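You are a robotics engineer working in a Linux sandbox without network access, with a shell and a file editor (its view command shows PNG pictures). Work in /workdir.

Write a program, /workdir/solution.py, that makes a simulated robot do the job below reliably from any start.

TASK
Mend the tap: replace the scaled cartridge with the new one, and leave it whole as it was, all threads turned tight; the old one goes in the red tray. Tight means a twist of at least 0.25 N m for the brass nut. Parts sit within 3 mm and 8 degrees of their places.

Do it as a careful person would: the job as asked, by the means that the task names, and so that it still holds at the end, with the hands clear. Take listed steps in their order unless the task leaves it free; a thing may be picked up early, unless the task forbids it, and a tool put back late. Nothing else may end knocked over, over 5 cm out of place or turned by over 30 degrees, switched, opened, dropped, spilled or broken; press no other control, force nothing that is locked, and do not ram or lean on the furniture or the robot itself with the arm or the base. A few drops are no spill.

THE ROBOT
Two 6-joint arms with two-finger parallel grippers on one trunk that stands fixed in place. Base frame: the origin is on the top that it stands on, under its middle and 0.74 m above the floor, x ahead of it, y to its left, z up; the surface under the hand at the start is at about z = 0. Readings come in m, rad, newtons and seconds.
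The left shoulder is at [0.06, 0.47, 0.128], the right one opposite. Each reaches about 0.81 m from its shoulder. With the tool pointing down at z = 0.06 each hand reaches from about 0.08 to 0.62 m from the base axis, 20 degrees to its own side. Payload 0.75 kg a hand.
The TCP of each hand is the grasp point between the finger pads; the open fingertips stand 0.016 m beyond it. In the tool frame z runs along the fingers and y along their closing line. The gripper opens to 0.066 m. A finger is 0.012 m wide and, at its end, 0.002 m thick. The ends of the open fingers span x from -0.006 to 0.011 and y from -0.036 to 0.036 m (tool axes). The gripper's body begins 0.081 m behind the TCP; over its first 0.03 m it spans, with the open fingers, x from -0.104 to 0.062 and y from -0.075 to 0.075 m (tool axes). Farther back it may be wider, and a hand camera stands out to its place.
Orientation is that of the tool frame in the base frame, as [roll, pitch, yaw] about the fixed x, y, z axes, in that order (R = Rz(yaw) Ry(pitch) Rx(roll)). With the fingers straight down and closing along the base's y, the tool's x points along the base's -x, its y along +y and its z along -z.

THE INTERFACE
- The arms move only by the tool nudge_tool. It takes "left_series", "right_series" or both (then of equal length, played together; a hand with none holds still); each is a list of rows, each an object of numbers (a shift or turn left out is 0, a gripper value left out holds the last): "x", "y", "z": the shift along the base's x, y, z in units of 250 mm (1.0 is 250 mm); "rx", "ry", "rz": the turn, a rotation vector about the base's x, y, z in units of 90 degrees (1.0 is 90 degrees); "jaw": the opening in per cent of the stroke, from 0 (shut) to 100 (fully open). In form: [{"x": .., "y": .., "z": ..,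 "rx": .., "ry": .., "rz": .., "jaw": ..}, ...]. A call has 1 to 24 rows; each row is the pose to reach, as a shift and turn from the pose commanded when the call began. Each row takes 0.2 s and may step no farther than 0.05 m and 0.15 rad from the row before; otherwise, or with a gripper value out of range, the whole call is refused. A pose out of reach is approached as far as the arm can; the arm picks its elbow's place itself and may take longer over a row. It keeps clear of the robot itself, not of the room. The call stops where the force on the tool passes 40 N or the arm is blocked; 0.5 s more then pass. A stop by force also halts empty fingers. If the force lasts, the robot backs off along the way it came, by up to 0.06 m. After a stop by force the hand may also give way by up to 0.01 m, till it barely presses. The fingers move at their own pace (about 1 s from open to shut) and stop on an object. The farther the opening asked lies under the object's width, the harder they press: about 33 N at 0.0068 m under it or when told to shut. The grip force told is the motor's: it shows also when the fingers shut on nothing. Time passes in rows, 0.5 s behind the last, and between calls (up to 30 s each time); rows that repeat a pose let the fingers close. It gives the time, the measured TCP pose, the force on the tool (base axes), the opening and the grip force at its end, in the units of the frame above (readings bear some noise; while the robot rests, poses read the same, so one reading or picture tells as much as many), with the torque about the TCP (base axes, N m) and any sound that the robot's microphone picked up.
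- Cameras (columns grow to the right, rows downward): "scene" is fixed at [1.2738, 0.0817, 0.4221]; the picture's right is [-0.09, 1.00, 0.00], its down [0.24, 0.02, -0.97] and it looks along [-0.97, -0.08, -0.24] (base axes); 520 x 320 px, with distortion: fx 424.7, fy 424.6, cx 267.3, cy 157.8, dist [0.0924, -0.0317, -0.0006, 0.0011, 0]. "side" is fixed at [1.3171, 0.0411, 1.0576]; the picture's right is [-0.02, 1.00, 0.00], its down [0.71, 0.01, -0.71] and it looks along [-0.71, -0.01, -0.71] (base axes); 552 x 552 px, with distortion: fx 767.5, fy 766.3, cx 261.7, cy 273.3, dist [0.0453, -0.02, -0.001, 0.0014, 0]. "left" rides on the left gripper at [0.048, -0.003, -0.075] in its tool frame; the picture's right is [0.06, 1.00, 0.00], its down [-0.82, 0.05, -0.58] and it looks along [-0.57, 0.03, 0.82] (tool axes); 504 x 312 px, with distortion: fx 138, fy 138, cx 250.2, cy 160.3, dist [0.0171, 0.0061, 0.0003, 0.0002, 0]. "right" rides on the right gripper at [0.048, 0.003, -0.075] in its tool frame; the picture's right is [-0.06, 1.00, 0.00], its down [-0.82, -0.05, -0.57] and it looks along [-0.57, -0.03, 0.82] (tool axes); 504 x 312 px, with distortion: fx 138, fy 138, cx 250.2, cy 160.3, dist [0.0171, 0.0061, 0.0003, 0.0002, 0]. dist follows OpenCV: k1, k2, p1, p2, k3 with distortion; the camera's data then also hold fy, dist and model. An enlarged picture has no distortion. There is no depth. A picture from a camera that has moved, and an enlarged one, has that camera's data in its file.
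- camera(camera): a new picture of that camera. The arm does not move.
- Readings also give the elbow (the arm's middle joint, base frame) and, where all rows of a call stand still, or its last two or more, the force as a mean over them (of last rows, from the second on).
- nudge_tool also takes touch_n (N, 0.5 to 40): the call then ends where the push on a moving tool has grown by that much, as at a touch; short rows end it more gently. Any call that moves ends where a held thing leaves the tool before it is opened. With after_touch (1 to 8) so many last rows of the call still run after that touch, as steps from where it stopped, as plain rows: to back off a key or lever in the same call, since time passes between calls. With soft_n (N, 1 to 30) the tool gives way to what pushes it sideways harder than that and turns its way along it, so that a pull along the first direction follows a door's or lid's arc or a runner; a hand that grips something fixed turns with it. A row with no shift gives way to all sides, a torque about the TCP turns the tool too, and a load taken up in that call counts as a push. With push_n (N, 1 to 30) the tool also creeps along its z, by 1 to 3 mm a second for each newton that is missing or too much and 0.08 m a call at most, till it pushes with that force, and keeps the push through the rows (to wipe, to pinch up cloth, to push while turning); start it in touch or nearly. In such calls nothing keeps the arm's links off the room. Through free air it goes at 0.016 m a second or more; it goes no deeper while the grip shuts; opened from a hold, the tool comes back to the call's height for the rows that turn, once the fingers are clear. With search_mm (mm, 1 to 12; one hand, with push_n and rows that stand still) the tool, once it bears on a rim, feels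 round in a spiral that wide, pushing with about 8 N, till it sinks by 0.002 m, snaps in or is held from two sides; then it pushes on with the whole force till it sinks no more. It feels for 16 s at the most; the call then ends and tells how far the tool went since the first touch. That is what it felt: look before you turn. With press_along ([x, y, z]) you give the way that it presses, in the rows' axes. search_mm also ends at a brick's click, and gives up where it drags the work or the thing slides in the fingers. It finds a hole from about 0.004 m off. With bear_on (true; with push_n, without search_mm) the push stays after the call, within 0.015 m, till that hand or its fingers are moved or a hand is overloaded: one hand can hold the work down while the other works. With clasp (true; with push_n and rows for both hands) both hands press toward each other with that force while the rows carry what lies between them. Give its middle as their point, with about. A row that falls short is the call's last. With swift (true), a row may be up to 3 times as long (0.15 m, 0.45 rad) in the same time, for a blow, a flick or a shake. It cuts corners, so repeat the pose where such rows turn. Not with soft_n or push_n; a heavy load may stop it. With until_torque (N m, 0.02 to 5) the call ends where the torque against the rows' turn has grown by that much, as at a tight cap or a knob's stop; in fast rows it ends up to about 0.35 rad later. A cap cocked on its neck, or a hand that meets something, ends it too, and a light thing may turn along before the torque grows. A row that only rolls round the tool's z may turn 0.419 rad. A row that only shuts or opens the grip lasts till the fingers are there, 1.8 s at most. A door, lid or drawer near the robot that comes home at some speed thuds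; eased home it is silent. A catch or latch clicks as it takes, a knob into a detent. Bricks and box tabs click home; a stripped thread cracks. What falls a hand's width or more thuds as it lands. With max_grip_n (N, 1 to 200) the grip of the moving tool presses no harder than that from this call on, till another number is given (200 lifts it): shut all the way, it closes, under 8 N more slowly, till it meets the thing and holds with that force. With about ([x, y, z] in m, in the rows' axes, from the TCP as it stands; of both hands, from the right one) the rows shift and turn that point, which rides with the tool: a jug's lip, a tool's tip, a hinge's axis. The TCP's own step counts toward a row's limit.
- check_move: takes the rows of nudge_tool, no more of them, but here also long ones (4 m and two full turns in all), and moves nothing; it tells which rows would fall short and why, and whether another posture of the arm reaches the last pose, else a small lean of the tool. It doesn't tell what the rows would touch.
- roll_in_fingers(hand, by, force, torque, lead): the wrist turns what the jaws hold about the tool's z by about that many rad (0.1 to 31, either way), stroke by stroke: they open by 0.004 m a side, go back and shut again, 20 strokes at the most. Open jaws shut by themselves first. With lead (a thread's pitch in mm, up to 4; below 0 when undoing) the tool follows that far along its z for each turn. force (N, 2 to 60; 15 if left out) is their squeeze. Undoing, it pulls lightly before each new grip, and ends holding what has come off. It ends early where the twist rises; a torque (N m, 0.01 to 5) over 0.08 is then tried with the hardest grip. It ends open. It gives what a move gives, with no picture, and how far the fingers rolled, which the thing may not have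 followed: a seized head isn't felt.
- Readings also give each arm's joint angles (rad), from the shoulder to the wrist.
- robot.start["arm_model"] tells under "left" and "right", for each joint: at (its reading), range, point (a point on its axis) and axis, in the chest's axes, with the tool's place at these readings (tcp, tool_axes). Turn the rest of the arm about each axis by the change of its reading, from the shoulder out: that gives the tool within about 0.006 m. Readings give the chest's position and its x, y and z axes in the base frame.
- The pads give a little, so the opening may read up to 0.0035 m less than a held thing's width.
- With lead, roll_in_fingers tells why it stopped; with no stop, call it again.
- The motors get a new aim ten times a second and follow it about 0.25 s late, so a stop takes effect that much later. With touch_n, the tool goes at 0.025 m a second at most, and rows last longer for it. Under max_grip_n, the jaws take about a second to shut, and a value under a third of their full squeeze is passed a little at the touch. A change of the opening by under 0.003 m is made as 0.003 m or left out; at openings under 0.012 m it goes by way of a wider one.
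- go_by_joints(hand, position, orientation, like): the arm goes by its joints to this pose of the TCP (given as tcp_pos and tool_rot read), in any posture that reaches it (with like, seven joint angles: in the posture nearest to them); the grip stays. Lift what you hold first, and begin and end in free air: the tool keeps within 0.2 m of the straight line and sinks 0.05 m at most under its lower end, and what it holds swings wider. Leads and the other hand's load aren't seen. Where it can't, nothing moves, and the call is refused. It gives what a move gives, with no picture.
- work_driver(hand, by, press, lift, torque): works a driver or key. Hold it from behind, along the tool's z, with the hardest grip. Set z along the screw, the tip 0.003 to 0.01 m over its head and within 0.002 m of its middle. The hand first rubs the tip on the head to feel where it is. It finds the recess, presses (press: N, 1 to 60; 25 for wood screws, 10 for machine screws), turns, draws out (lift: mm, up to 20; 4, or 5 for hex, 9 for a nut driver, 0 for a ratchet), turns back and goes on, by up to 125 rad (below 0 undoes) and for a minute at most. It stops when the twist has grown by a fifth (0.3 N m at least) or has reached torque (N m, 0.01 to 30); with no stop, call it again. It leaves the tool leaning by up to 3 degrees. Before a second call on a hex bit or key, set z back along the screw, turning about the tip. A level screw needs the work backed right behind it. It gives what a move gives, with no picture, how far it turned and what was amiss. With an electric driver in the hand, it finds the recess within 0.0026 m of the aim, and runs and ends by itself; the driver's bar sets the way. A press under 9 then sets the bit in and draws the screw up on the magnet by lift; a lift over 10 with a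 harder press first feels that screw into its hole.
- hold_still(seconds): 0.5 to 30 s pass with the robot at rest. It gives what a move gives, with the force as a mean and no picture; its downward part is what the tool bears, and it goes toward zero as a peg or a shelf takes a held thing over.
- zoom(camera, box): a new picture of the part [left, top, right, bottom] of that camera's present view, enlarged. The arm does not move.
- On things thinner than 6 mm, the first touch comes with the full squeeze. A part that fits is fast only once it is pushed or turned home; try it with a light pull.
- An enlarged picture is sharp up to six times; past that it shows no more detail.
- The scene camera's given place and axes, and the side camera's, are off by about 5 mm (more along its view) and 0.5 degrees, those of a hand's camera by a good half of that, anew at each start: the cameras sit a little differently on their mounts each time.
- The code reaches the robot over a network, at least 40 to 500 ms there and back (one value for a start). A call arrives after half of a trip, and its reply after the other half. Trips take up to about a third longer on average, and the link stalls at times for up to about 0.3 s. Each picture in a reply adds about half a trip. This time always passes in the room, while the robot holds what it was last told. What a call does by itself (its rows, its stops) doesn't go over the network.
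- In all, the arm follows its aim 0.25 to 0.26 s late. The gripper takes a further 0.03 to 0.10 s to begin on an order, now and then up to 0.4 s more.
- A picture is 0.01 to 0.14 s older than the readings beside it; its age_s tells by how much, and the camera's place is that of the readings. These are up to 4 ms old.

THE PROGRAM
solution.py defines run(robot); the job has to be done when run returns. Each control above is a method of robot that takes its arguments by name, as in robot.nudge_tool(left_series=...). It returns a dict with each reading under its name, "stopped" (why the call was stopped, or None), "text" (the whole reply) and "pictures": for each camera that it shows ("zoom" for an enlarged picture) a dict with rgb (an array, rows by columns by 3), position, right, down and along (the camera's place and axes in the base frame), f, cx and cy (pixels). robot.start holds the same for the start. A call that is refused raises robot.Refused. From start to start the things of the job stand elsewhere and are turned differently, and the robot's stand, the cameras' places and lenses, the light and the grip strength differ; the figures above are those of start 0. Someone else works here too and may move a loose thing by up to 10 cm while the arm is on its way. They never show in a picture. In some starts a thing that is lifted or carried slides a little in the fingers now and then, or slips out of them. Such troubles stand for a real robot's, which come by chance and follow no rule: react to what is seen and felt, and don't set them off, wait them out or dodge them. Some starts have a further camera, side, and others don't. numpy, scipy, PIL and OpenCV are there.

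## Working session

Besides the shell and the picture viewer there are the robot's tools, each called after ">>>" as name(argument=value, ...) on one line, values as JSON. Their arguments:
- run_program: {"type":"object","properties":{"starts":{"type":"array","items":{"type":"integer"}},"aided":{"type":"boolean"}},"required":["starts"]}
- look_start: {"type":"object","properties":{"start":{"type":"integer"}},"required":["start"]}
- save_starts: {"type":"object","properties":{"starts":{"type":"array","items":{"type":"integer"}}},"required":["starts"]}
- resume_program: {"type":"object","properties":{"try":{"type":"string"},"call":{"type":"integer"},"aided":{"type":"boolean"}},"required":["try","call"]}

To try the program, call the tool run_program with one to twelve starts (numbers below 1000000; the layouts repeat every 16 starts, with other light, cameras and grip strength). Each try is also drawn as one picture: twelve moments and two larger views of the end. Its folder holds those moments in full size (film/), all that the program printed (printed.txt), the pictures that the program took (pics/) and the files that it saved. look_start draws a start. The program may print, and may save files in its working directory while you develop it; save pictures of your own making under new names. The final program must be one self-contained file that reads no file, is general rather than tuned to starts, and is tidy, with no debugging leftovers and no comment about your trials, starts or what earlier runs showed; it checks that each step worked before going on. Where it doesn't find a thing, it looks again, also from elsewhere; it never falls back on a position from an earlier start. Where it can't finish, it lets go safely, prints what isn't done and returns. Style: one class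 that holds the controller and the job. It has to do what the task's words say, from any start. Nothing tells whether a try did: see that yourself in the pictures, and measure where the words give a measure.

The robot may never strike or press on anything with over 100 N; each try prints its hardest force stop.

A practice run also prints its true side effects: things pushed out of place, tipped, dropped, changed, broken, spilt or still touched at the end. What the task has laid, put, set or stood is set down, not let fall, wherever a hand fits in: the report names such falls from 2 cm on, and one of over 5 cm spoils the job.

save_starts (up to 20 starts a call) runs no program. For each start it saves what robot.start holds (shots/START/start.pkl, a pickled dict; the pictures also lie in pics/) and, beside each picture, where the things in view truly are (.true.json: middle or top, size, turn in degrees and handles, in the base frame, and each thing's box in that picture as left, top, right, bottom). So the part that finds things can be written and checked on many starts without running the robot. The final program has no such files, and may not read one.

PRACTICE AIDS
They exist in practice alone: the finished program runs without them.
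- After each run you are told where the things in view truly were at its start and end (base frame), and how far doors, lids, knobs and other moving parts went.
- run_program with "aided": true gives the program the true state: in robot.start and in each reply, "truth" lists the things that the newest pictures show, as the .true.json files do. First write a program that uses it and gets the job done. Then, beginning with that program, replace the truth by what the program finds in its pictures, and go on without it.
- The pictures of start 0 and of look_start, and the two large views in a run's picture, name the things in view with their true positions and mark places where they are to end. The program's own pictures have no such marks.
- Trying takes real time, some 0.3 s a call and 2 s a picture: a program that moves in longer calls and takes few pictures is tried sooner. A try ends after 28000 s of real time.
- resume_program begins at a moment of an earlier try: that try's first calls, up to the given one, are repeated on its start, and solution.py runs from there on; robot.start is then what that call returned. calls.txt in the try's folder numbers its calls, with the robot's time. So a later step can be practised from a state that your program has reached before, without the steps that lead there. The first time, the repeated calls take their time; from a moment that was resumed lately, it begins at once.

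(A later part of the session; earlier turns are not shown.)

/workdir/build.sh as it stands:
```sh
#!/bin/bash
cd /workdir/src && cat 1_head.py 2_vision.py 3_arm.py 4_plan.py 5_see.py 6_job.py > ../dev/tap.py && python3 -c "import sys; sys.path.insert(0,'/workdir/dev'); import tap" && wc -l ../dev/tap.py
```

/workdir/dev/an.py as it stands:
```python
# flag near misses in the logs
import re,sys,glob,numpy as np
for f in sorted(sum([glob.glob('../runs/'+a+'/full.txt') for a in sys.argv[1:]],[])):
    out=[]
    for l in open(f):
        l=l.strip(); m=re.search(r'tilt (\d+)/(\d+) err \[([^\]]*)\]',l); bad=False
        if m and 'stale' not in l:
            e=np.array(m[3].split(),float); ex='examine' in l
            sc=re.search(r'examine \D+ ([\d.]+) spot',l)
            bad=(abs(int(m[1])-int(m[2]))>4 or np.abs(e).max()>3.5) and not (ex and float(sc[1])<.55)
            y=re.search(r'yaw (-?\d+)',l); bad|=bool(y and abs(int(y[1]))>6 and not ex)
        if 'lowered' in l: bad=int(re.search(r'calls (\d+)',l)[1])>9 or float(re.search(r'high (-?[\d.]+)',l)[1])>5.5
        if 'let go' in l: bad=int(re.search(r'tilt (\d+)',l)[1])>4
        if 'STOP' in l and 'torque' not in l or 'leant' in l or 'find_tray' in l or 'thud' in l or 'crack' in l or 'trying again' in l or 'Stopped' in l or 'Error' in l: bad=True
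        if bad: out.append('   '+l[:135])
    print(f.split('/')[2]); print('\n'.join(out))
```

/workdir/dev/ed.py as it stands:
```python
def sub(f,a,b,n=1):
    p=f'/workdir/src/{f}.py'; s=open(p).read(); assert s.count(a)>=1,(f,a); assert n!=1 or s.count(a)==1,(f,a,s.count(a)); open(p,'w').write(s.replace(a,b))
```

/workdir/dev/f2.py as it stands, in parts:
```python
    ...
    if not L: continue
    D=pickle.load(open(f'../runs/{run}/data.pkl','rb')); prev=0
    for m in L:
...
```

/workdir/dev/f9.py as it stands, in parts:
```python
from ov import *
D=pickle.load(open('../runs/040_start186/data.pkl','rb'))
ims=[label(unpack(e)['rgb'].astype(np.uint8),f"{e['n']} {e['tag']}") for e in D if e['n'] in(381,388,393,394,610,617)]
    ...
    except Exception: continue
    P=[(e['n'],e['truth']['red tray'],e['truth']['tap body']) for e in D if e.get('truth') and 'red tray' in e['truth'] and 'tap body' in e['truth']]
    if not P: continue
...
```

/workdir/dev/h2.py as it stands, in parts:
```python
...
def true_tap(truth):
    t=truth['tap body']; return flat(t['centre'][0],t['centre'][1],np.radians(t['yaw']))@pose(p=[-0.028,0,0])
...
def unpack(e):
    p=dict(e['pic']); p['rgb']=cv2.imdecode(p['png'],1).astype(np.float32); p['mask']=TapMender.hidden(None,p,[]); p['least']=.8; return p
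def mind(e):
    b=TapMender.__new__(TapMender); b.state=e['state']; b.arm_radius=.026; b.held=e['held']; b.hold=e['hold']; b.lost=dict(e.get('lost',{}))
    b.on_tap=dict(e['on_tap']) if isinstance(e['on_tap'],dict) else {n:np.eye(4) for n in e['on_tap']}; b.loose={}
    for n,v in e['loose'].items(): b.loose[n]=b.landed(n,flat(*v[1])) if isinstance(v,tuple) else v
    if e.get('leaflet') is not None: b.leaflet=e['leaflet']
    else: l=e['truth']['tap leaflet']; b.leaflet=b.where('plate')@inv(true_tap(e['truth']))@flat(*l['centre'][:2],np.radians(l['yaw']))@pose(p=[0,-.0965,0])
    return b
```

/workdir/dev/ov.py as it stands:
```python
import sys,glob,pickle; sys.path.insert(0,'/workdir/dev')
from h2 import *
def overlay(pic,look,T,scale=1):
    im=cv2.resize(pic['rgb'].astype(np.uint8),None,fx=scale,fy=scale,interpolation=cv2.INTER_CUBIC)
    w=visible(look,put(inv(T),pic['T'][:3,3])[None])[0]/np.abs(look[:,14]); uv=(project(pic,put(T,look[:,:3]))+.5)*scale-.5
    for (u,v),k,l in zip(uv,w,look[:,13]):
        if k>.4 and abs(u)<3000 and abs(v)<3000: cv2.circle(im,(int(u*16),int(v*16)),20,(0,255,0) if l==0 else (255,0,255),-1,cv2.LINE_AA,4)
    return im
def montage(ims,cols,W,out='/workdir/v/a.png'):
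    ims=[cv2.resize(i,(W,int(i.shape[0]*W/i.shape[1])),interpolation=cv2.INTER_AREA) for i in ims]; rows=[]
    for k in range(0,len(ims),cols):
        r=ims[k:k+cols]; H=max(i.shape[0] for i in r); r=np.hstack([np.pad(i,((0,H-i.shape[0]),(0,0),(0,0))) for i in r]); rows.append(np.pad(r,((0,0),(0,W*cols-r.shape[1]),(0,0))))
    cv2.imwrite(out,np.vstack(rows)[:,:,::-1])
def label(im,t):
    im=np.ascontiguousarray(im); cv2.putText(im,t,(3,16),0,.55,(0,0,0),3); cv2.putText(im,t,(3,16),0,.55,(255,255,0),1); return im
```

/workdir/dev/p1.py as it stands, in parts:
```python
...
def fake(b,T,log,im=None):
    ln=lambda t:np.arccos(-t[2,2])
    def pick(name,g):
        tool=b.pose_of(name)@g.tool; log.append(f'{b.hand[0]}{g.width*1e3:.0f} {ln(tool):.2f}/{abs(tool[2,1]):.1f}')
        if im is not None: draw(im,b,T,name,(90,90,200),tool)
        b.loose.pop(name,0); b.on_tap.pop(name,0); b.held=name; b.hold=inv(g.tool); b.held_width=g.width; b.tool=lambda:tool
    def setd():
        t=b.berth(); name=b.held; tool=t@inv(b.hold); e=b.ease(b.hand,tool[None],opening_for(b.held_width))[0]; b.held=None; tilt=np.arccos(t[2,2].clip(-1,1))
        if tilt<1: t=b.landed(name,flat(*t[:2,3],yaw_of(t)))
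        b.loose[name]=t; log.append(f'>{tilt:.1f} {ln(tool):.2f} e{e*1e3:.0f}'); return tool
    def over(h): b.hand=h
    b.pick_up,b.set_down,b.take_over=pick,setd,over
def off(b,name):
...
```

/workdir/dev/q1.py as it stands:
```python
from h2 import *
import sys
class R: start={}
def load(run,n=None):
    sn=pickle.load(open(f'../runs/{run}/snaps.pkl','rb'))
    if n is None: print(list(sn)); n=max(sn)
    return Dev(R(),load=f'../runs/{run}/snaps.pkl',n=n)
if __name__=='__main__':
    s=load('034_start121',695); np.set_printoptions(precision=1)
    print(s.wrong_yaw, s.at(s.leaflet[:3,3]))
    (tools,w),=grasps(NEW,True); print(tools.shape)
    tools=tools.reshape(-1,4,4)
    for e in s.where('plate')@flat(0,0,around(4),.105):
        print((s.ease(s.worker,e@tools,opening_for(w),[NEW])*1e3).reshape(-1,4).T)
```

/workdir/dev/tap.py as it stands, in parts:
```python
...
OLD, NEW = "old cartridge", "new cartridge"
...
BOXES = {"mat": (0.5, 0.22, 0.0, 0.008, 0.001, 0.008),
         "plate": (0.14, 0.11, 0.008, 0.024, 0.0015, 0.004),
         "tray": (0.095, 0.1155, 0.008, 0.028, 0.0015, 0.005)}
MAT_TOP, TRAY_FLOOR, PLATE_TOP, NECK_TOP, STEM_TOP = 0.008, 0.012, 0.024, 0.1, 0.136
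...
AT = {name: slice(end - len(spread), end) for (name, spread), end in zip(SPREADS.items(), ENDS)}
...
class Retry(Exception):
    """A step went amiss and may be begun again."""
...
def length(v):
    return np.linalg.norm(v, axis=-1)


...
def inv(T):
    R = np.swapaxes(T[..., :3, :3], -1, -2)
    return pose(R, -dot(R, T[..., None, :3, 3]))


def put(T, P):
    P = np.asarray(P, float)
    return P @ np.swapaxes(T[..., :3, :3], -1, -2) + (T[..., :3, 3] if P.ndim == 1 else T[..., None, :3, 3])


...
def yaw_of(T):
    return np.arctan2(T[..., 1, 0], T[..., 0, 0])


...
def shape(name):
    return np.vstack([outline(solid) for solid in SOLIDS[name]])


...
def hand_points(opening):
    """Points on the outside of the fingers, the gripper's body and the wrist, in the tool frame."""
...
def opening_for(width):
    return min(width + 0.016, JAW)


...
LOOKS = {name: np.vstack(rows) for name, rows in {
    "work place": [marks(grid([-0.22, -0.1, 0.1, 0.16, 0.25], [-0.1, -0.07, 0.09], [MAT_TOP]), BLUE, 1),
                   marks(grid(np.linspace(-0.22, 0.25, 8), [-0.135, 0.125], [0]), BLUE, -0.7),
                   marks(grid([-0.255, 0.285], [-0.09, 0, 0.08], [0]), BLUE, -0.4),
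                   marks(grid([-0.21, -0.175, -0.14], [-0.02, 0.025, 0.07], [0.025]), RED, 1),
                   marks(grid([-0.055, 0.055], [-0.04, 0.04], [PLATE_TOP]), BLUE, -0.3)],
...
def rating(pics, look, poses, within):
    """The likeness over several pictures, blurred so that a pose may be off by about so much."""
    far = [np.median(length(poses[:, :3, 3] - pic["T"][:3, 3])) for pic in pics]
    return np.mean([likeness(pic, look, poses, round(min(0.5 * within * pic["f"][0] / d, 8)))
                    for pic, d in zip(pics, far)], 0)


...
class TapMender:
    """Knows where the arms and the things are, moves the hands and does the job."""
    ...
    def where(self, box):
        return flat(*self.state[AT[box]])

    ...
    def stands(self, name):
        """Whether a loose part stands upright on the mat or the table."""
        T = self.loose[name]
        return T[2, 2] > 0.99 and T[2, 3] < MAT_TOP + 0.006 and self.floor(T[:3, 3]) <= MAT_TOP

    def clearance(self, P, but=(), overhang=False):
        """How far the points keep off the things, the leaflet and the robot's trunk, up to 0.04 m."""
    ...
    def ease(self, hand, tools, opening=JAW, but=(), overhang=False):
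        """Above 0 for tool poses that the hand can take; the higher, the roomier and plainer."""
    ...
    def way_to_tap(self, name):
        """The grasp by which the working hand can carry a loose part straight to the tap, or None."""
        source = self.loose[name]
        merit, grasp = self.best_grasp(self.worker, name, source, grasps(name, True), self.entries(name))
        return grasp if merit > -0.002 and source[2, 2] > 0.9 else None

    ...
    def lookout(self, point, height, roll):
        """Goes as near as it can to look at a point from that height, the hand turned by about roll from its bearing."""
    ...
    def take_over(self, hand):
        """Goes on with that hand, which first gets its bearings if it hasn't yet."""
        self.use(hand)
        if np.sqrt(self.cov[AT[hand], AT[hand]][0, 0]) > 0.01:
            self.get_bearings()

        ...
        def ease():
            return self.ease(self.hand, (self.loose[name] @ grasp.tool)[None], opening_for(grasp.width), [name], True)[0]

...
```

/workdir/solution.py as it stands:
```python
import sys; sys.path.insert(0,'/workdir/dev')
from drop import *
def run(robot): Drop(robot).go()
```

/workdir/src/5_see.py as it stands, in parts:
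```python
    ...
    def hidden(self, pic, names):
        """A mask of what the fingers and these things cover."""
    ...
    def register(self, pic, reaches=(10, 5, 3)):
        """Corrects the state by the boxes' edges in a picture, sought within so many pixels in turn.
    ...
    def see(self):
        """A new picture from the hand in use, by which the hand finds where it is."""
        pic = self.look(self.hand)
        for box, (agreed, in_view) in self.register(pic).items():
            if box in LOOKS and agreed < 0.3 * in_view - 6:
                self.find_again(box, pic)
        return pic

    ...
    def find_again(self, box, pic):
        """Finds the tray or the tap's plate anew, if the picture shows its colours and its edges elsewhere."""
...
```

View /workdir/v/a.png

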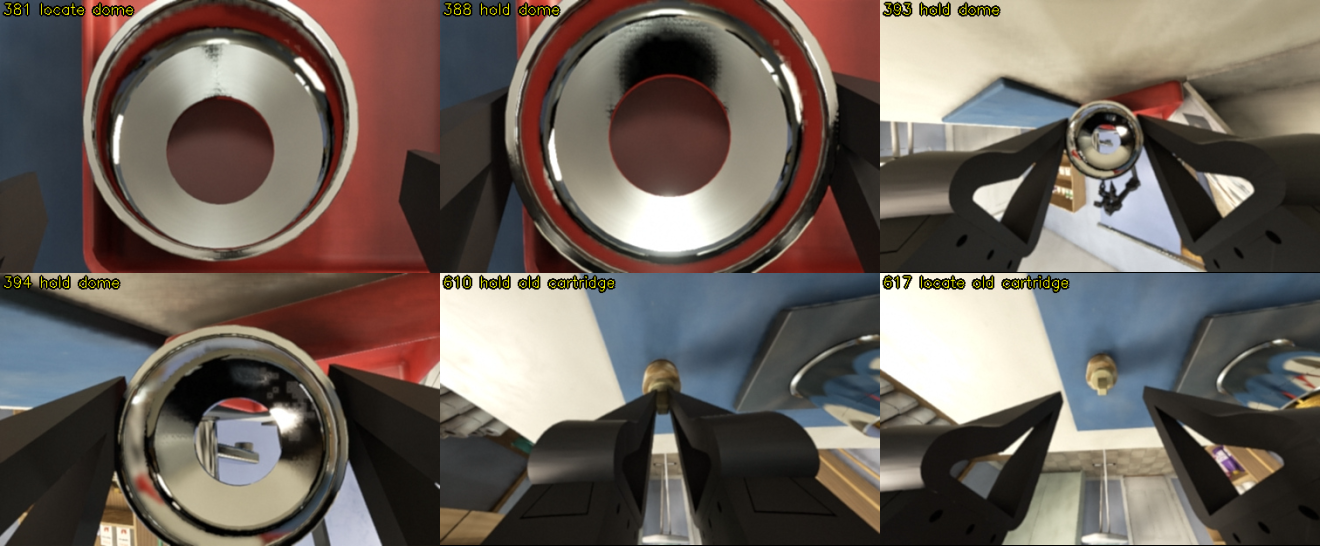

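```bash
cd /workdir/dev; export OMP_NUM_THREADS=1 OPENBLAS_NUM_THREADS=1; python3 - <<'E'
from ed import sub
sub('4_plan','''            ease = self.ease(hand, source @ tools, opening_for(width), [name], overhang=True)
''','''            ease = self.ease(hand, source @ tools, opening_for(width), [name], overhang=True)
            pinching = self.clearance(put(source @ tools, hand_points(width)[hand_points(width)[:, 2] > -0.02]), [name], True).min(-1) < 0
            ease[pinching] = ease[pinching].clip(None, -0.01)
''')
sub('5_see','[0.008, 0.008, 0, 0, 0, 0.1], [15, 15, 0, 0, 0, 7])[0]','[0.01, 0.01, 0, 0, 0, 0.15], [16, 16, 0, 0, 0, 10])[0]')
sub('6_job','''    def stow(self, name):
        """Sees to it that the old cartridge is in the tray, or that another part stands ready for the working hand."""
        for _ in range(6):
            if name == OLD:
                there = put(inv(self.where("tray")) @ self.loose[name], shape(name))
                if (np.abs(there[:, :2]) < np.array(BOXES["tray"][:2]) / 2).all() and there[:, 2].min() < TRAY_FLOOR + 0.005:
                    return
            elif self.stands(name) and self.way_to_tap(name):
                return
''','''    def in_tray(self, name):
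        """Whether a loose part rests in the tray, by a new look at the tray from above."""
        self.take_over(self.worker)
        for roll in (0, 0.9, -0.9):
            self.lookout(self.where("tray")[:3, 3], 0.2, roll)
            if rating([self.see()], LOOKS["tray"], self.where("tray")[None], 0) > 0.65:
                there = put(inv(self.where("tray")) @ self.loose[name], shape(name))
                return (np.abs(there[:, :2]) < np.array(BOXES["tray"][:2]) / 2).all() and there[:, 2].min() < TRAY_FLOOR + 0.005
        raise Retry("the tray isn't seen")

    def stow(self, name):
        """Sees to it that the old cartridge is in the tray, or that another part stands ready for the working hand."""
        for _ in range(6):
            if self.in_tray(name) if name == OLD else self.stands(name) and self.way_to_tap(name):
                return
''')
E
../build.sh
cat > f10.py <<'E'
from ov import *
from q1 import load
np.set_printoptions(precision=2)
# the tray's rating in wide pictures from well above
R=[]
for f in sorted(glob.glob('../runs/0[34][089]*/data.pkl'))[-36:]:
    if '040_start186' in f: continue
    r=[]
    for e in pickle.load(open(f,'rb')):
        if e['kind']=='wide' and e['pic']['camera']=='right':
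            b=mind(e); d=e['pic']['tool'][:3,3]-b.where('tray')[:3,3]
            if length(d[:2])<.12 and d[2]>.09:
                p=unpack(e); p['mask']=b.hidden(p,[]); r.append(rating([p],LOOKS['tray'],b.where('tray')[None],0)[0])
    print(f.split('/')[2],np.array(r[:8]))
# finding the moved tray
for run,ns in(('040_start186',range(389,620)),('033_start101',range(741,790))):
  s=load(run,None); out=[]
  for e in pickle.load(open(f'../runs/{run}/data.pkl','rb')):
    if e['kind']=='wide' and e['n'] in ns and e['pic']['camera']=='right' and 'red tray' in e['truth']:
        b=mind(e); s.__dict__.update(b.__dict__); s.state=e['state'].copy(); p=unpack(e); p['mask']=s.hidden(p,[]); s.cov=s.cov.copy(); s.last_joints['right']=p['q']
        s.state[AT['tray']]=*put(s.where('plate'),[-.175,.025,0])[:2],yaw_of(s.where('plate'))
        TapMender.register(s,p); t=time.time(); TapMender.find_again(s,'tray',p); t=time.time()-t
        out.append(int(length((s.where('tray')[:3,3]-put(s.where('plate')@inv(true_tap(e['truth'])),e['truth']['red tray']['centre']))[:2])*1e3))
  print(run,out,'%.1f s'%t)
E
python3 f10.py 2>&1 | grep -v "^\[" | cut -c1-250
```

```text
1863 ../dev/tap.py
038_start149 [0.91]
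038_start151 [0.92]
038_start153 [0.93]
038_start154 [0.92]
038_start155 [0.92]
038_start156 [0.92]
038_start157 [0.91]
038_start158 [0.92]
038_start159 [0.92]
038_start160 [0.92]
038_start165 [0.93]
038_start166 [0.92]
039_start170 [0.49 0.92]
039_start171 []
039_start172 [0.97 0.78 0.86 0.86 0.79 0.94 0.97 0.99]
039_start173 [0.92]
039_start174 [0.93]
039_start176 [0.92]
039_start177 [0.94 0.66 0.88]
039_start178 [0.89]
039_start179 [0.92 0.93 0.91]
039_start180 [0.92]
039_start181 []
039_start185 [0.96 1.  ]
040_start173 [0.93]
040_start176 [0.92 0.92 0.71]
040_start182 [0.93 0.92 0.92 0.94 0.79 0.92 0.71 0.58]
040_start185 [0.93]
040_start187 [0.92]
040_start188 [0.93]
040_start189 [0.9  0.93 0.93 0.9  0.91]
040_start190 [0.93]
040_start191 [0.9  0.93 0.91]
040_start197 [0.67 0.42 0.91 0.92 0.92]
040_start198 [0.93 0.92 0.92]
040_start186 [144, 144, 144, 144, 144, 144, 144, 144, 145, 145, 145, 145, 9, 9, 9, 9, 145, 145, 140, 140, 140, 140, 140, 140, 140, 140, 140, 140, 140, 140] 0.2 s
033_start101 [256, 256, 256, 256, 256, 256, 242, 256, 256, 256, 256, 256, 256] 0.2 s
```

```bash
cd /workdir/dev; python3 -c "
import pickle; print(list(pickle.load(open('../runs/040_start186/snaps.pkl','rb'))))"; sed -n '561,565p' ../runs/040_start186/calls.txt | cut -c1-120; printf "import sys; sys.path.insert(0,'/workdir/dev')\nfrom h2 import *\nclass D(Dev):\n    def steps(s): return super().steps()[:1]\ndef run(robot): D(robot,load='/workdir/runs/040_start186/snaps.pkl',n=563).go()\n" > ../solution.py
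```

```text
[0, 12, 55, 74, 93, 322, 341, 356, 402, 470, 498, 563, 578, 620, 659, 697, 748, 765, 824, 861, 871]
561 1081.0 s zoom
562 1081.2 s camera
563 1081.4 s camera
564 1085.6 s nudge_tool
565 1088.6 s nudge_tool
```

>>> resume_program(try="040_start186", call=563, aided=true)

```text
start 186: the program ran to its end; ended at 1186 s after 62 calls; force stops 0; side effects: none; picture: runs/041_start186/film.png
truly, at the start (base frame, m): new cartridge middle [0.331, 0.025, 0.039], turned -37.0 degrees; cover dome middle [0.453, -0.092, 0.104], turned 135.0 degrees; tap lever middle [0.427, -0.066, 0.14], turned 135.0 degrees; red tray top [0.559, -0.233, 0.012], turned 135.0 degrees; tap leaflet middle [0.206, -0.248, 0.133], turned 131.0 degrees; tap body middle [0.433, -0.072, 0.054], turned 135.0 degrees; blue work mat middle [0.445, -0.078, 0.004], turned 135.0 degrees; red tray middle [0.559, -0.233, 0.018], turned 135.0 degrees
truly, at the end (base frame, m): new cartridge middle [0.267, 0.03, 0.039], turned -14.0 degrees; cover dome middle [0.489, -0.332, 0.016], turned -160.0 degrees; brass nut middle [0.348, -0.178, 0.01], turned -3.0 degrees; tap lever middle [0.286, -0.077, 0.026], turned -131.0 degrees; scaled cartridge middle [0.423, -0.283, 0.039], turned 105.0 degrees; red tray top [0.421, -0.274, 0.008], turned 35.0 degrees; red tray middle [0.42, -0.274, 0.014], turned 35.0 degrees; tap leaflet middle [0.203, -0.249, 0.133], turned 131.0 degrees; tap body middle [0.433, -0.076, 0.054], turned 134.0 degrees; blue work mat middle [0.446, -0.078, 0.004], turned 135.0 degrees; green draining board middle [0.349, -0.265, -0.138], turned 45.0 degrees; washing tub middle [0.342, -0.645, 0.043], turned 135.0 degrees
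the old cartridge slipped out of the fingers
The tap is mended.
[625 1186s] end; cpu 18 s
```

```bash
cd /workdir/dev; export OMP_NUM_THREADS=1 OPENBLAS_NUM_THREADS=1; grep -v "leaflet err" ../runs/041_start186/full.txt | cut -c1-150 | tail -22; python3 - <<'E'
s=open('p1.py').read()
s=s.replace("    b.pick_up,b.set_down,b.take_over=pick,setd,over","""    def intray(name):
        there=put(inv(b.where('tray'))@b.loose[name],shape(name)); return (np.abs(there[:,:2])<np.array(BOXES['tray'][:2])/2).all() and there[:,2].min()<TRAY_FLOOR+.005
    b.pick_up,b.set_down,b.take_over,b.in_tray=pick,setd,over,intray""")
open('p1.py','w').write(s)
E
python3 p1.py 2>&1 | grep -c "back"; python3 p1.py 2>&1 | grep -c "FAIL"; time python3 p2.py 2>&1 | cut -c1-200; python3 an.py '040*' | cut -c1-130 | head -90
```

```text
[568 1089s] find_again tray [0. 0.]
[569 1089s] seen old cartridge 0.56 rise -0.8 tilt 0/0 err [-1.1 -1.1 -0.8] yaw 0
[571 1091s] find_again tray [0. 0.]
[576 1098s] closed on old cartridge r [  0.1   1.6 136.2] tilt [-0.  -8.4] hd -90 F [0.7, 0.6, 0.6] Mz 0.0 w 0.0078
[578 1100s] hold old cartridge [0.67, 0.68] d [0.6 0.2] -0.6 tilt 0/1 err [-0.2 -0.2 -0.6] yaw 0
[579 1104s] STOP nudge_tool stopped in row 7 (right hand): the held thing left the tool; the commanded pose is now the
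the old cartridge slipped out of the fingers; trying again
[582 1106s] search old cartridge [-21   2 150]
[587 1115s] reg BAD [-0.5  0.3 -0. ] [(39, 93), (26, 64), (0, 82)]
[587 1115s] find_again tray [0. 0.]
[590 1122s] suspects: truth [  0   1 105] tilt 0 rank 0 off 10 
[593 1129s] reg BAD [-1.5  0.4  0.4] [(45, 97), (26, 53), (0, 74)]
[593 1129s] find_again tray [-136.1  -42.2]
[599 1137s] examine old cartridge 0.69 spot [ 10   0 115] tilt 1/0 err [0.7 0.1 0.5] yaw 5
[604 1156s] locate old cartridge [0.72] [  0   1 101] tilt 1/0 err [-0.2 -0.1 -0.1] yaw -2
[607 1159s] locate old cartridge [0.75] [  0   0 100] tilt 1/0 err [ 0.4  0.4 -0.7] yaw 2
[610 1163s] closed on old cartridge r [ -0.5   2.2 135.3] tilt [ 0.3 -9.6] hd -89 F [1.1, 0.7, -0.7] Mz 0.01 w 0.0078
[612 1165s] hold old cartridge [0.67, 0.67] d [-0.5  0.1] -0.2 tilt 1/0 err [-0.4  0.1 -0.7] yaw 1
[616 1174s] hold old cartridge [0.71, 0.71] d [ 0.4 -0.9] 0.3 tilt 0/1 err [ 1.3 -0.1 -0.5] yaw 1
[617 1176s] let go old cartridge tilt 0 r [-115.7  148.7   71.2] tilt [-4.3 -7.5] hd -120 F [0.9, -0.9, 1.2] Mz 0.0 w 0.0078
[623 1182s] locate old cartridge [0.7] [-115  150   36] tilt 5/4 err [ 1.1 -0.5  0.8] yaw 2
The tap is mended.
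16
0
/workdir/dev/p1.py:19: RuntimeWarning: invalid value encountered in arccos
  ln=lambda t:np.arccos(-t[2,2])
/workdir/dev/p1.py:19: RuntimeWarning: invalid value encountered in arccos
  ln=lambda t:np.arccos(-t[2,2])
[(('dom', 0), 4), (('dom', 1), 15), (('dom', 2), 15), (('lev', -1), 4), (('lev', 0), 7), (('lev', 1), 29), (('lev', 2), 13), (('lev', 3), 2), (('new', -1), 3), (('new', 0), 9), (('new', 1), 13), (('ne
FAIL 10 L10 old c [0.  1.6] [-40. -45.] room 2 
FAIL 27 L11 lever [-1.6  0. ] [-101.  -23.] room -0 
FAIL 39 L23 new c [0.  1.6] [85. 22.] room 4 
FAIL 66 L2 new c [0.  1.6] [-106.  -99.] room 40 
FAIL 81 L1 lever [1.6 0. ] [125. -40.] room 13 
FAIL 109 L13 nut [0.  1.6] [-32. -77.] room 37 
FAIL 138 L10 nut [0.  1.6] [-30. -86.] room 38 
FAIL 148 L4 lever [-1.6  0. ] [ -95. -119.] room 40 
FAIL 155 L11 lever [1.6 0. ] [-262.   66.] room 1 
FAIL 183 L23 new c [0.  1.6] [-177. -126.] room 40 
FAIL 192 L0 old c [0.  1.6] [ 89. -12.] room 6 
040_start173
   dropped nut; trying again
   dropped old cartridge; trying again
   [411 642s] lowered dome high 0.9 calls 10 r [  0.1   1.3 114.1] tilt [ 2.2 -7.9] hd -75 F [-2.2, -2.0, -1.7] Mz -0.01 w 0.0548
   dropped lever; trying again
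   [452 700s] examine lever 0.56 spot [56 43 44] tilt 103/0 err [ 161.1 -168.6    6.7] yaw -145
   [475 745s] STOP nudge_tool stopped in row 13 (right hand): the held thing left the tool; the commanded pose is now th
   [475 745s] TEXT nudge_tool ['heard: thud']
   the lever slipped out of the fingers; trying again
   [495 778s] examine lever 0.55 spot [57 44 44] tilt 94/0 err [ 169.  -170.7    5.5] yaw -144
040_start176
   dropped dome; trying again
   dropped old cartridge; trying again
   dropped nut; trying again
   [461 966s] lowered dome high 1.7 calls 10 r [  0.8   0.6 114.4] tilt [ 0.  -8.5] hd -90 F [-0.4, 0.4, -0.5] Mz -0.02 w 0.0549
   dropped lever; trying again
   [512 1067s] examine lever 0.57 spot [75  0 90] tilt 77/0 err [73.8 29.3 51.9] yaw -142
   [533 1129s] examine lever 0.62 spot [ 66 120  20] tilt 58/0 err [ 50.7 -19.7   9.7] yaw 36
040_start182
   [73 152s] STOP nudge_tool stopped in row 5 (right hand): the held thing left the tool; the commanded pose is now the
   the dome slipped out of the fingers; trying again
   [195 375s] TEXT nudge_tool ['heard: thud']
   dropped old cartridge; trying again
   the new cartridge is to be taken another way; trying again
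   the new cartridge sits too high; trying again
   dropped dome; trying again
   [481 864s] lowered dome high 0.2 calls 10 r [  1.2   1.  110.9] tilt [0.3 0.2] hd 30 F [0.6, 1.0, -0.9] Mz -0.02 w 0.055
   [503 898s] TEXT nudge_tool ['heard: thud']
   dropped lever; trying again
040_start185
   the new cartridge is to be taken another way; trying again
   [87 174s] TEXT nudge_tool ['heard: thud']
   dropped lever; trying again
   [107 206s] examine lever 0.72 spot [75  0 90] tilt 79/174 err [157.   54.2  45.8]
   the lever is to be taken another way; trying again
   [141 279s] locate lever [0.78] [121 170  11] tilt 173/174 err [-4.6 -2.5 -0.8]
   [158 312s] let go lever tilt 89 l [172.1 -72.1  38.4] tilt [-25.9  28.4] hd -20 F [-1.3, 2.8, 8.0] Mz -0.15 w 0.0439
   [186 369s] locate lever [0.54] [151 -81  27] tilt 88/89 err [-0.9  5.2 -1.2]
   [199 396s] let go lever tilt 28 l [355.4  88.8  19. ] tilt [ 8.9 44.7] hd 70 F [-1.5, 3.8, 6.7] Mz -0.06 w 0.0439
   [301 581s] TEXT nudge_tool ['heard: thud']
   dropped nut; trying again
   [340 655s] let go nut tilt 90 r [216.1 -33.2  40.8] tilt [ -0.1 -36.3] hd 90 F [-0.1, -1.8, 9.1] Mz -0.11 w 0.0485
   dropped old cartridge; trying again
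   [469 890s] TEXT nudge_tool ['heard: thud']
   dropped new cartridge; trying again
   [518 980s] lowered new cartridge high 3.2 calls 11 r [  0.2   1.  141.5] tilt [-0.1 -8.7] hd -90 F [1.1, 1.1, -0.1] Mz -0.03 w 
   the new cartridge sits too high; trying again
   [563 1055s] lowered new cartridge high 2.0 calls 15 r [ -0.1   0.3 136.7] tilt [-0.2 -9.4] hd -90 F [-0.8, -0.1, -0.8] Mz 0.01 
   dropped dome; trying again
   [728 1314s] lowered dome high 0.9 calls 10 r [  0.    1.  114.4] tilt [-2.1 -8.1] hd -105 F [-2.2, -1.5, -1.1] Mz -0.01 w 0.055
   dropped lever; trying again
040_start186
   [41 91s] locate new cartridge [0.72] [170   4  35] tilt 0/0 err [-1.4  0.9  0.1] yaw -7
   dropped new cartridge; trying again
   dropped lever; trying again
   [286 578s] locate lever [0.47] [ 10  -1 131] tilt 7/0 err [ 13.3  17.8 -10.4] yaw -34
   [289 581s] locate lever [0.52] [ 11   0 131] tilt 11/0 err [ 12.2  17.4 -12.5] yaw -34
   [296 590s] hold lever [0.25, 0.34] d [0. 0.] 0.0 tilt 11/1 err [ 10.7  16.2 -13.4] yaw -34
   [300 599s] hold lever [0.24, 0.26] d [0. 0.] 0.0 tilt 0/11 err [-10.6  15.7 -13.1] yaw -34
   [319 623s] STOP nudge_tool stopped in row 5 (right hand): the held thing left the tool; the commanded pose is now the
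   the lever slipped out of the fingers; trying again
   [353 685s] TEXT nudge_tool ['heard: thud']
   dropped dome; trying again
   [395 769s] hold dome [0.63, 0.71, 0.76, 0.77] d [-10.2  10.1] -14.4 tilt 76/91 err [-3.   5.7 -2. ]
   [399 786s] STOP nudge_tool stopped in row 12 (right hand): the held thing left the tool; the commanded pose is now th
   the dome slipped out of the fingers; trying again
   [441 866s] let go dome tilt 90 l [210.8 -54.3  42.6] tilt [20.9 36.8] hd -120 F [-2.4, 2.7, 6.7] Mz -0.04 w 0.0543
   the dome is to be taken another way; trying again
   [550 1064s] hold nut [0.76, 0.77, 0.8, 0.8] d [ 1.1 11.1] -4.1 tilt 5/4 err [-1.9 -4.1  0.5]
   [575 1100s] STOP nudge_tool stopped in row 7 (right hand): the held thing left the tool; the commanded pose is now the
   the old cartridge slipped out of the fingers; trying again
   dropped dome; trying again
   [816 1469s] lowered dome high 0.3 calls 10 r [ -0.2   1.7 114.1] tilt [ 0.1 -8.5] hd -90 F [0.4, 1.7, 0.5] Mz -0.02 w 0.0549
   [837 1494s] hold lever [0.72, 0.75] d [-0.5  1. ] 0.0 tilt 1/1 err [-0.8 -3.8 -1. ] yaw 1
040_start187
   dropped new cartridge; trying again
   [84 187s] hold new cartridge [0.77, 0.77] d [ 1.1 -1.3] 0.9 tilt 88/90 err [-1.2  4.4 -1.7]
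   dropped dome; trying again
   [252 515s] hold nut [0.88, 0.88] d [0.  0.1] 0.4 tilt 0/0 err [-6.3 -3.6  1.4]
   [259 524s] locate nut [0.87] [-180  142   11] tilt 0/0 err [-5.9 -4.   0.9]
   the nut isn't where it was; trying again
   [470 903s] TEXT nudge_tool ['heard: thud']
   dropped dome; trying again
   [526 1006s] lowered dome high 1.2 calls 10 r [  0.3   1.  114.9] tilt [ 0.1 -9.3] hd -90 F [-0.8, 0.0, -0.7] Mz 0.01 w 0.0552
   dropped lever; trying again
   [567 1074s] examine lever 0.55 spot [55 42 44] tilt 99/0 err [ 164.7 -191.1   15.6] yaw -116
040_start188
   dropped lever; trying again
   dropped nut; trying again
   [266 457s] STOP nudge_tool stopped in row 5 (right hand): the held thing left the tool; the commanded pose is now the
real	7m16.479s
user	13m26.892s
sys	0m32.676s
```

```bash
cd /workdir/dev; grep -v "leaflet err\|find_again" ../runs/040_start186/full.txt | cut -c1-135 | awk '/DROP lever/{f=1} /take_off dome/{f=0} f' | head -50; echo; grep -v "leaflet err" ../runs/040_start187/full.txt | cut -c1-145 | awk '/take_off nut/{f=1} /take_off old/{f=0} f'; grep -A8 "isn't where" ../runs/040_start187/full.txt | cut -c1-145;  grep -B4 "isn't where" ../runs/040_start187/full.txt | cut -c1-145; python3 an.py '040_start18[89]' '040_start19*' | grep -v "dropped\|thud\|calls 10" | cut -c1-130
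```

```text
[91 174s] DROP lever [ 36   9 178]
dropped lever; trying again
[93 174s] search lever [ 36   9 178]
[101 187s] suspects: truth [ 36  -1 141] tilt 0 rank 0 off 27 
[110 201s] examine lever 0.71 spot [ 10   0 115] tilt 2/0 err [-0.4 -0.4 -1.7] yaw 1
[119 221s] examine lever 0.73 spot [75  0 90] tilt 3/0 err [ 2.4 -0.1 -3. ] yaw -1
[128 242s] examine lever 0.39 spot [ 70 -74  28] tilt 116/4 err [   2.1   74.3 -108.9] yaw -17
[131 253s] reg BAD [ 1.7 -0.9 -1.8] [(61, 91), (5, 69), (29, 40)]
[133 258s] suspects: truth [ 34   4 141] tilt 0 rank 0 off 24 
[141 269s] examine lever 0.41 spot [62 43 44] tilt 94/0 err [ -18.3  -51.2 -104.1] yaw -179
[150 287s] examine lever 0.40 spot [-49  40  44] tilt 82/0 err [  -9.2  -81.6 -121.2] yaw -5
[159 306s] examine lever 0.30 spot [243 -85  28] tilt 46/0 err [ -48.   253.3 -100.3] yaw -85
[164 322s] suspects: truth [ 34   4 141] tilt 0 rank 0 off 24 
[173 335s] examine lever 0.31 spot [188 -86  28] tilt 43/0 err [ -6.4 198.6 -92.5] yaw -99
[182 355s] examine lever 0.35 spot [-58  54  44] tilt 77/0 err [  -9.7  -81.2 -121.6] yaw -4
[191 373s] examine lever 0.29 spot [233  88  28] tilt 13/0 err [-193.   119.7 -119.2] yaw 3
[199 395s] reg BAD [-0.4 -0.   0.7] [(45, 111), (7, 73), (37, 45)]
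[199 395s] suspects: truth [ 34   4 141] tilt 0 rank 0 off 24 
[204 404s] reg BAD [-0.1 -0.5  0. ] [(43, 108), (8, 73), (33, 42)]
[206 404s] examine lever 0.69 spot [ 10   0 115] tilt 1/0 err [-2.1 -1.6 -1. ] yaw 1
[211 422s] reg BAD [-0.1 -0.2  0.8] [(47, 90), (8, 73), (10, 16)]
[213 422s] examine lever 0.58 spot [75  0 90] tilt 2/0 err [-2.5 -2.  -1.1] yaw -0
[222 441s] examine lever 0.39 spot [65 39 44] tilt 101/0 err [ -42.3  -38.1 -100. ] yaw -177
[228 459s] suspects: truth [ 34   4 141] tilt 0 rank 4 off 24 
[234 470s] reg BAD [-0.8 -0.6  0.2] [(51, 85), (6, 79), (0, 1)]
[236 470s] examine lever 0.30 spot [ 56 -39  44] tilt 82/0 err [  46.    64.9 -123.7] yaw 160
[239 482s] reg BAD [ 0.3 -0.1 -0.7] [(46, 81), (7, 53), (0, 0)]
[245 489s] examine lever 0.00 spot [56 -3 44] 
[252 505s] reg BAD [-0.7  0.1  0.9] [(51, 87), (4, 73), (7, 26)]
[254 505s] examine lever 0.33 spot [ 89 -51  28] tilt 121/0 err [-15.5  77.  -63.5] yaw 166
[258 518s] suspects: truth [ 31  14 141] tilt 0 rank 0 off 25 
[263 527s] reg BAD [-0.6  0.   1.2] [(45, 72), (4, 75), (0, 9)]
[265 527s] examine lever 0.44 spot [-63 -36  44] tilt 137/0 err [114.5 -71.9 -98.1] yaw 56
[272 541s] examine lever 0.37 spot [-52  48  44] tilt 34/0 err [  87.6  -92.8 -112.1] yaw -148
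[280 558s] examine lever 0.41 spot [252 -98  28] tilt 100/0 err [-104.   235.4  -97.8] yaw 70
[286 578s] locate lever [0.47] [ 10  -1 131] tilt 7/0 err [ 13.3  17.8 -10.4] yaw -34
[289 581s] locate lever [0.52] [ 11   0 131] tilt 11/0 err [ 12.2  17.4 -12.5] yaw -34
[294 588s] closed on lever r [ -3.3   0.2 139.3] tilt [-10.2  -3.8] hd -177 F [-1.2, -2.3, -0.2] Mz 0.02 w 0.0454
[296 590s] hold lever [0.25, 0.34] d [0. 0.] 0.0 tilt 11/1 err [ 10.7  16.2 -13.4] yaw -34
[299 599s] reg BAD [-0.5  0.5  0.6] [(13, 30), (6, 22), (0, 0)]
[300 599s] hold lever [0.24, 0.26] d [0. 0.] 0.0 tilt 0/11 err [-10.6  15.7 -13.1] yaw -34
[301 602s] let go lever tilt 0 r [129.2  68.6  27.2] tilt [ 0.  -0.1] hd -120 F [-1.1, 0.1, 2.5] Mz 0.01 w 0.0454
[307 607s] locate lever [0.34, 0.66] [131  96  26] tilt 26/26 err [-1.  -1.6  0.2] yaw -0
[310 612s] locate lever [0.75] [132  96  26] tilt 27/26 err [-1.9 -0.1 -0.1] yaw -2
[313 614s] locate lever [0.75] [132  97  25] tilt 29/26 err [-1.8 -0.4 -1.9] yaw -1
[318 622s] closed on lever r [132.7  85.9  38.2] tilt [  0.7 -19.5] hd -87 F [1.1, 0.4, 0.3] Mz -0.01 w 0.0454
[319 623s] STOP nudge_tool stopped in row 5 (right hand): the held thing left the tool; the commanded pose is now the
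the lever slipped out of the fingers; trying again
[322 626s] search lever [133  97  39]
[330 643s] suspects: truth [131 107  26] tilt 0 rank 1 off 4 

[190 389s] ===== take_off nut
[199 408s] seen nut 0.82 rise -0.3 tilt 1/0 err [-0.2  0.2 -0.3]
[207 424s] spin 5.70 r [  0.7   0.2 114.3] tilt [0.1 0.1] hd 72 F [1.7, 1.2, -0.7] Mz -0.06 w 0.0483
[216 442s] spin 5.69 r [  0.8   0.7 112.9] tilt [0.2 0.4] hd 72 F [0.8, 1.9, 1.1] Mz -0.05 w 0.049
[223 457s] spin 5.70 r [  0.5   0.4 114.9] tilt [0.1 0.1] hd 72 F [-0.8, -1.5, -0.4] Mz -0.07 w 0.0483
[230 472s] spin 5.70 r [  0.5  -0.6 117.5] tilt [ 0.1 -0.3] hd 72 F [-0.9, -1.3, -1.4] Mz -0.02 w 0.049
[245 501s] closed on nut r [  0.4   0.9 119.9] tilt [ 0.1 -8.7] hd -90 F [0.4, -0.6, 0.2] Mz 0.04 w 0.0492
[248 505s] hold nut [0.77, 0.77] d [0.6 5.9] -1.5 tilt 2/1 err [-0.9 -2.7  1.7]
[251 515s] reg BAD [-3.7 -1.9  0.6] [(20, 42), (11, 18), (27, 37)]
[252 515s] hold nut [0.88, 0.88] d [0.  0.1] 0.4 tilt 0/0 err [-6.3 -3.6  1.4]
[253 518s] let go nut tilt 0 r [-178.6  143.2   30.7] tilt [-4.  -6.7] hd -120 F [-0.9, -1.1, 9.7] Mz -0.02 w 0.0492
[259 524s] locate nut [0.87] [-180  142   11] tilt 0/0 err [-5.9 -4.   0.9]
the nut isn't where it was; trying again
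[333 639s] search nut [-181  138   11]
[340 658s] suspects: truth [-194  227   10] tilt 0 rank 0 off 9 
[349 674s] examine nut 0.90 spot [-189  220   20] tilt 0/0 err [-1.9 -2.5  0.3]
[353 690s] locate nut [0.83] [-194  230   10] tilt 0/0 err [-2.2 -2.3  0.1]
[356 693s] locate nut [0.87] [-194  231   10] tilt 0/0 err [-2.5 -2.3  0.1]
[360 700s] closed on nut r [-195.6  229.    21.2] tilt [12.1 11.8] hd -136 F [-0.7, 0.6, 0.0] Mz 0.01 w 0.0483
[362 702s] hold nut [0.86, 0.86] d [ 0.7 -1.4] 0.3 tilt 0/0 err [-3.2 -1.8  0.8]
[366 717s] reg  [ 2.5 -0.1 -1.4] [(64, 63), (65, 59), (23, 39)]
[319 622s] let go new cartridge tilt 0 r [  0.2   0.1 138. ] tilt [-0.1 -8.2] hd -90 F [-1.3, -1.5, -2.0] Mz 0.01 w 0.0078
[325 629s] seen new cartridge 0.60 rise -0.1 tilt 1/0 err [ 0.1 -0.9 -0.8] yaw 0
[325 629s] ===== put_on nut
[331 639s] locate nut [0.05]
the nut isn't where it was; trying again
040_start188
   [266 457s] STOP nudge_tool stopped in row 5 (right hand): the held thing left the tool; the commanded pose is now the
   the old cartridge slipped out of the fingers; trying again
   the new cartridge sits too high; trying again
040_start189
   [123 237s] let go dome tilt 180 l [212.8 -68.5  30.6] tilt [-0.1 15. ] hd 90 F [-0.4, 0.2, 10.6] Mz 0.0 w 0.0545
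   [162 312s] let go dome tilt 90 l [218.3 -73.2  43.5] tilt [-21.2  36.7] hd -60 F [-0.8, 0.1, 3.7] Mz -0.07 w 0.0548
   [564 997s] examine lever 0.57 spot [53 41 44] tilt 93/0 err [ 169.9 -170.3    5.5] yaw -142
040_start190
   [131 259s] STOP nudge_tool stopped in row 7 (right hand): the held thing left the tool; the commanded pose is now the
   the nut slipped out of the fingers; trying again
   [241 451s] locate new cartridge [0.77] [176  21  35] tilt 0/0 err [-0.2 -0.2 -0.1] yaw -10
   [337 612s] lowered nut high 0.9 calls 11 r [  0.5   2.2 117.3] tilt [ 0.1 -8.9] hd -90 F [-1.3, -2.4, -2.7] Mz -0.02 w 0.049
040_start191
   [53 119s] hold new cartridge [0.75, 0.75] d [0.3 2.6] 0.5 tilt 91/90 err [-4.7  3.1 -3.6]
   [196 398s] examine dome 0.84 spot [157 124  20] tilt 159/161 err [-1.6  0.1 -4.5]
   [218 449s] let go dome tilt 90 l [189.7 -73.   41.8] tilt [21.1 36.9] hd -120 F [2.6, -0.5, 8.1] Mz -0.07 w 0.0546
   the new cartridge sits too high; trying again
   the new cartridge is to be taken another way; trying again
040_start197
   [144 309s] hold dome [0.65, 0.73] d [-4.8  1.3] -6.9 tilt 7/1 err [ 2.6  0.5 -0.8]
   [147 314s] hold dome [0.76, 0.74] d [-0.2  0.7] 0.6 tilt 1/6 err [ 3.   1.3 -1.5]
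040_start198
   [47 101s] STOP nudge_tool stopped in row 5 (right hand): the held thing left the tool; the commanded pose is now the
   the lever slipped out of the fingers; trying again
   [199 366s] hold nut [0.89, 0.89] d [-0.1  0.1] -0.2 tilt 0/0 err [-4.  -2.1  0.5]
   [206 374s] locate nut [0.86] [127  76  18] tilt 0/0 err [-3.6 -0.8  0.4]
   [220 395s] STOP nudge_tool stopped in row 9 (right hand): the held thing left the tool; the commanded pose is now the
   the old cartridge slipped out of the fingers; trying again
   the new cartridge sits too high; trying again
```

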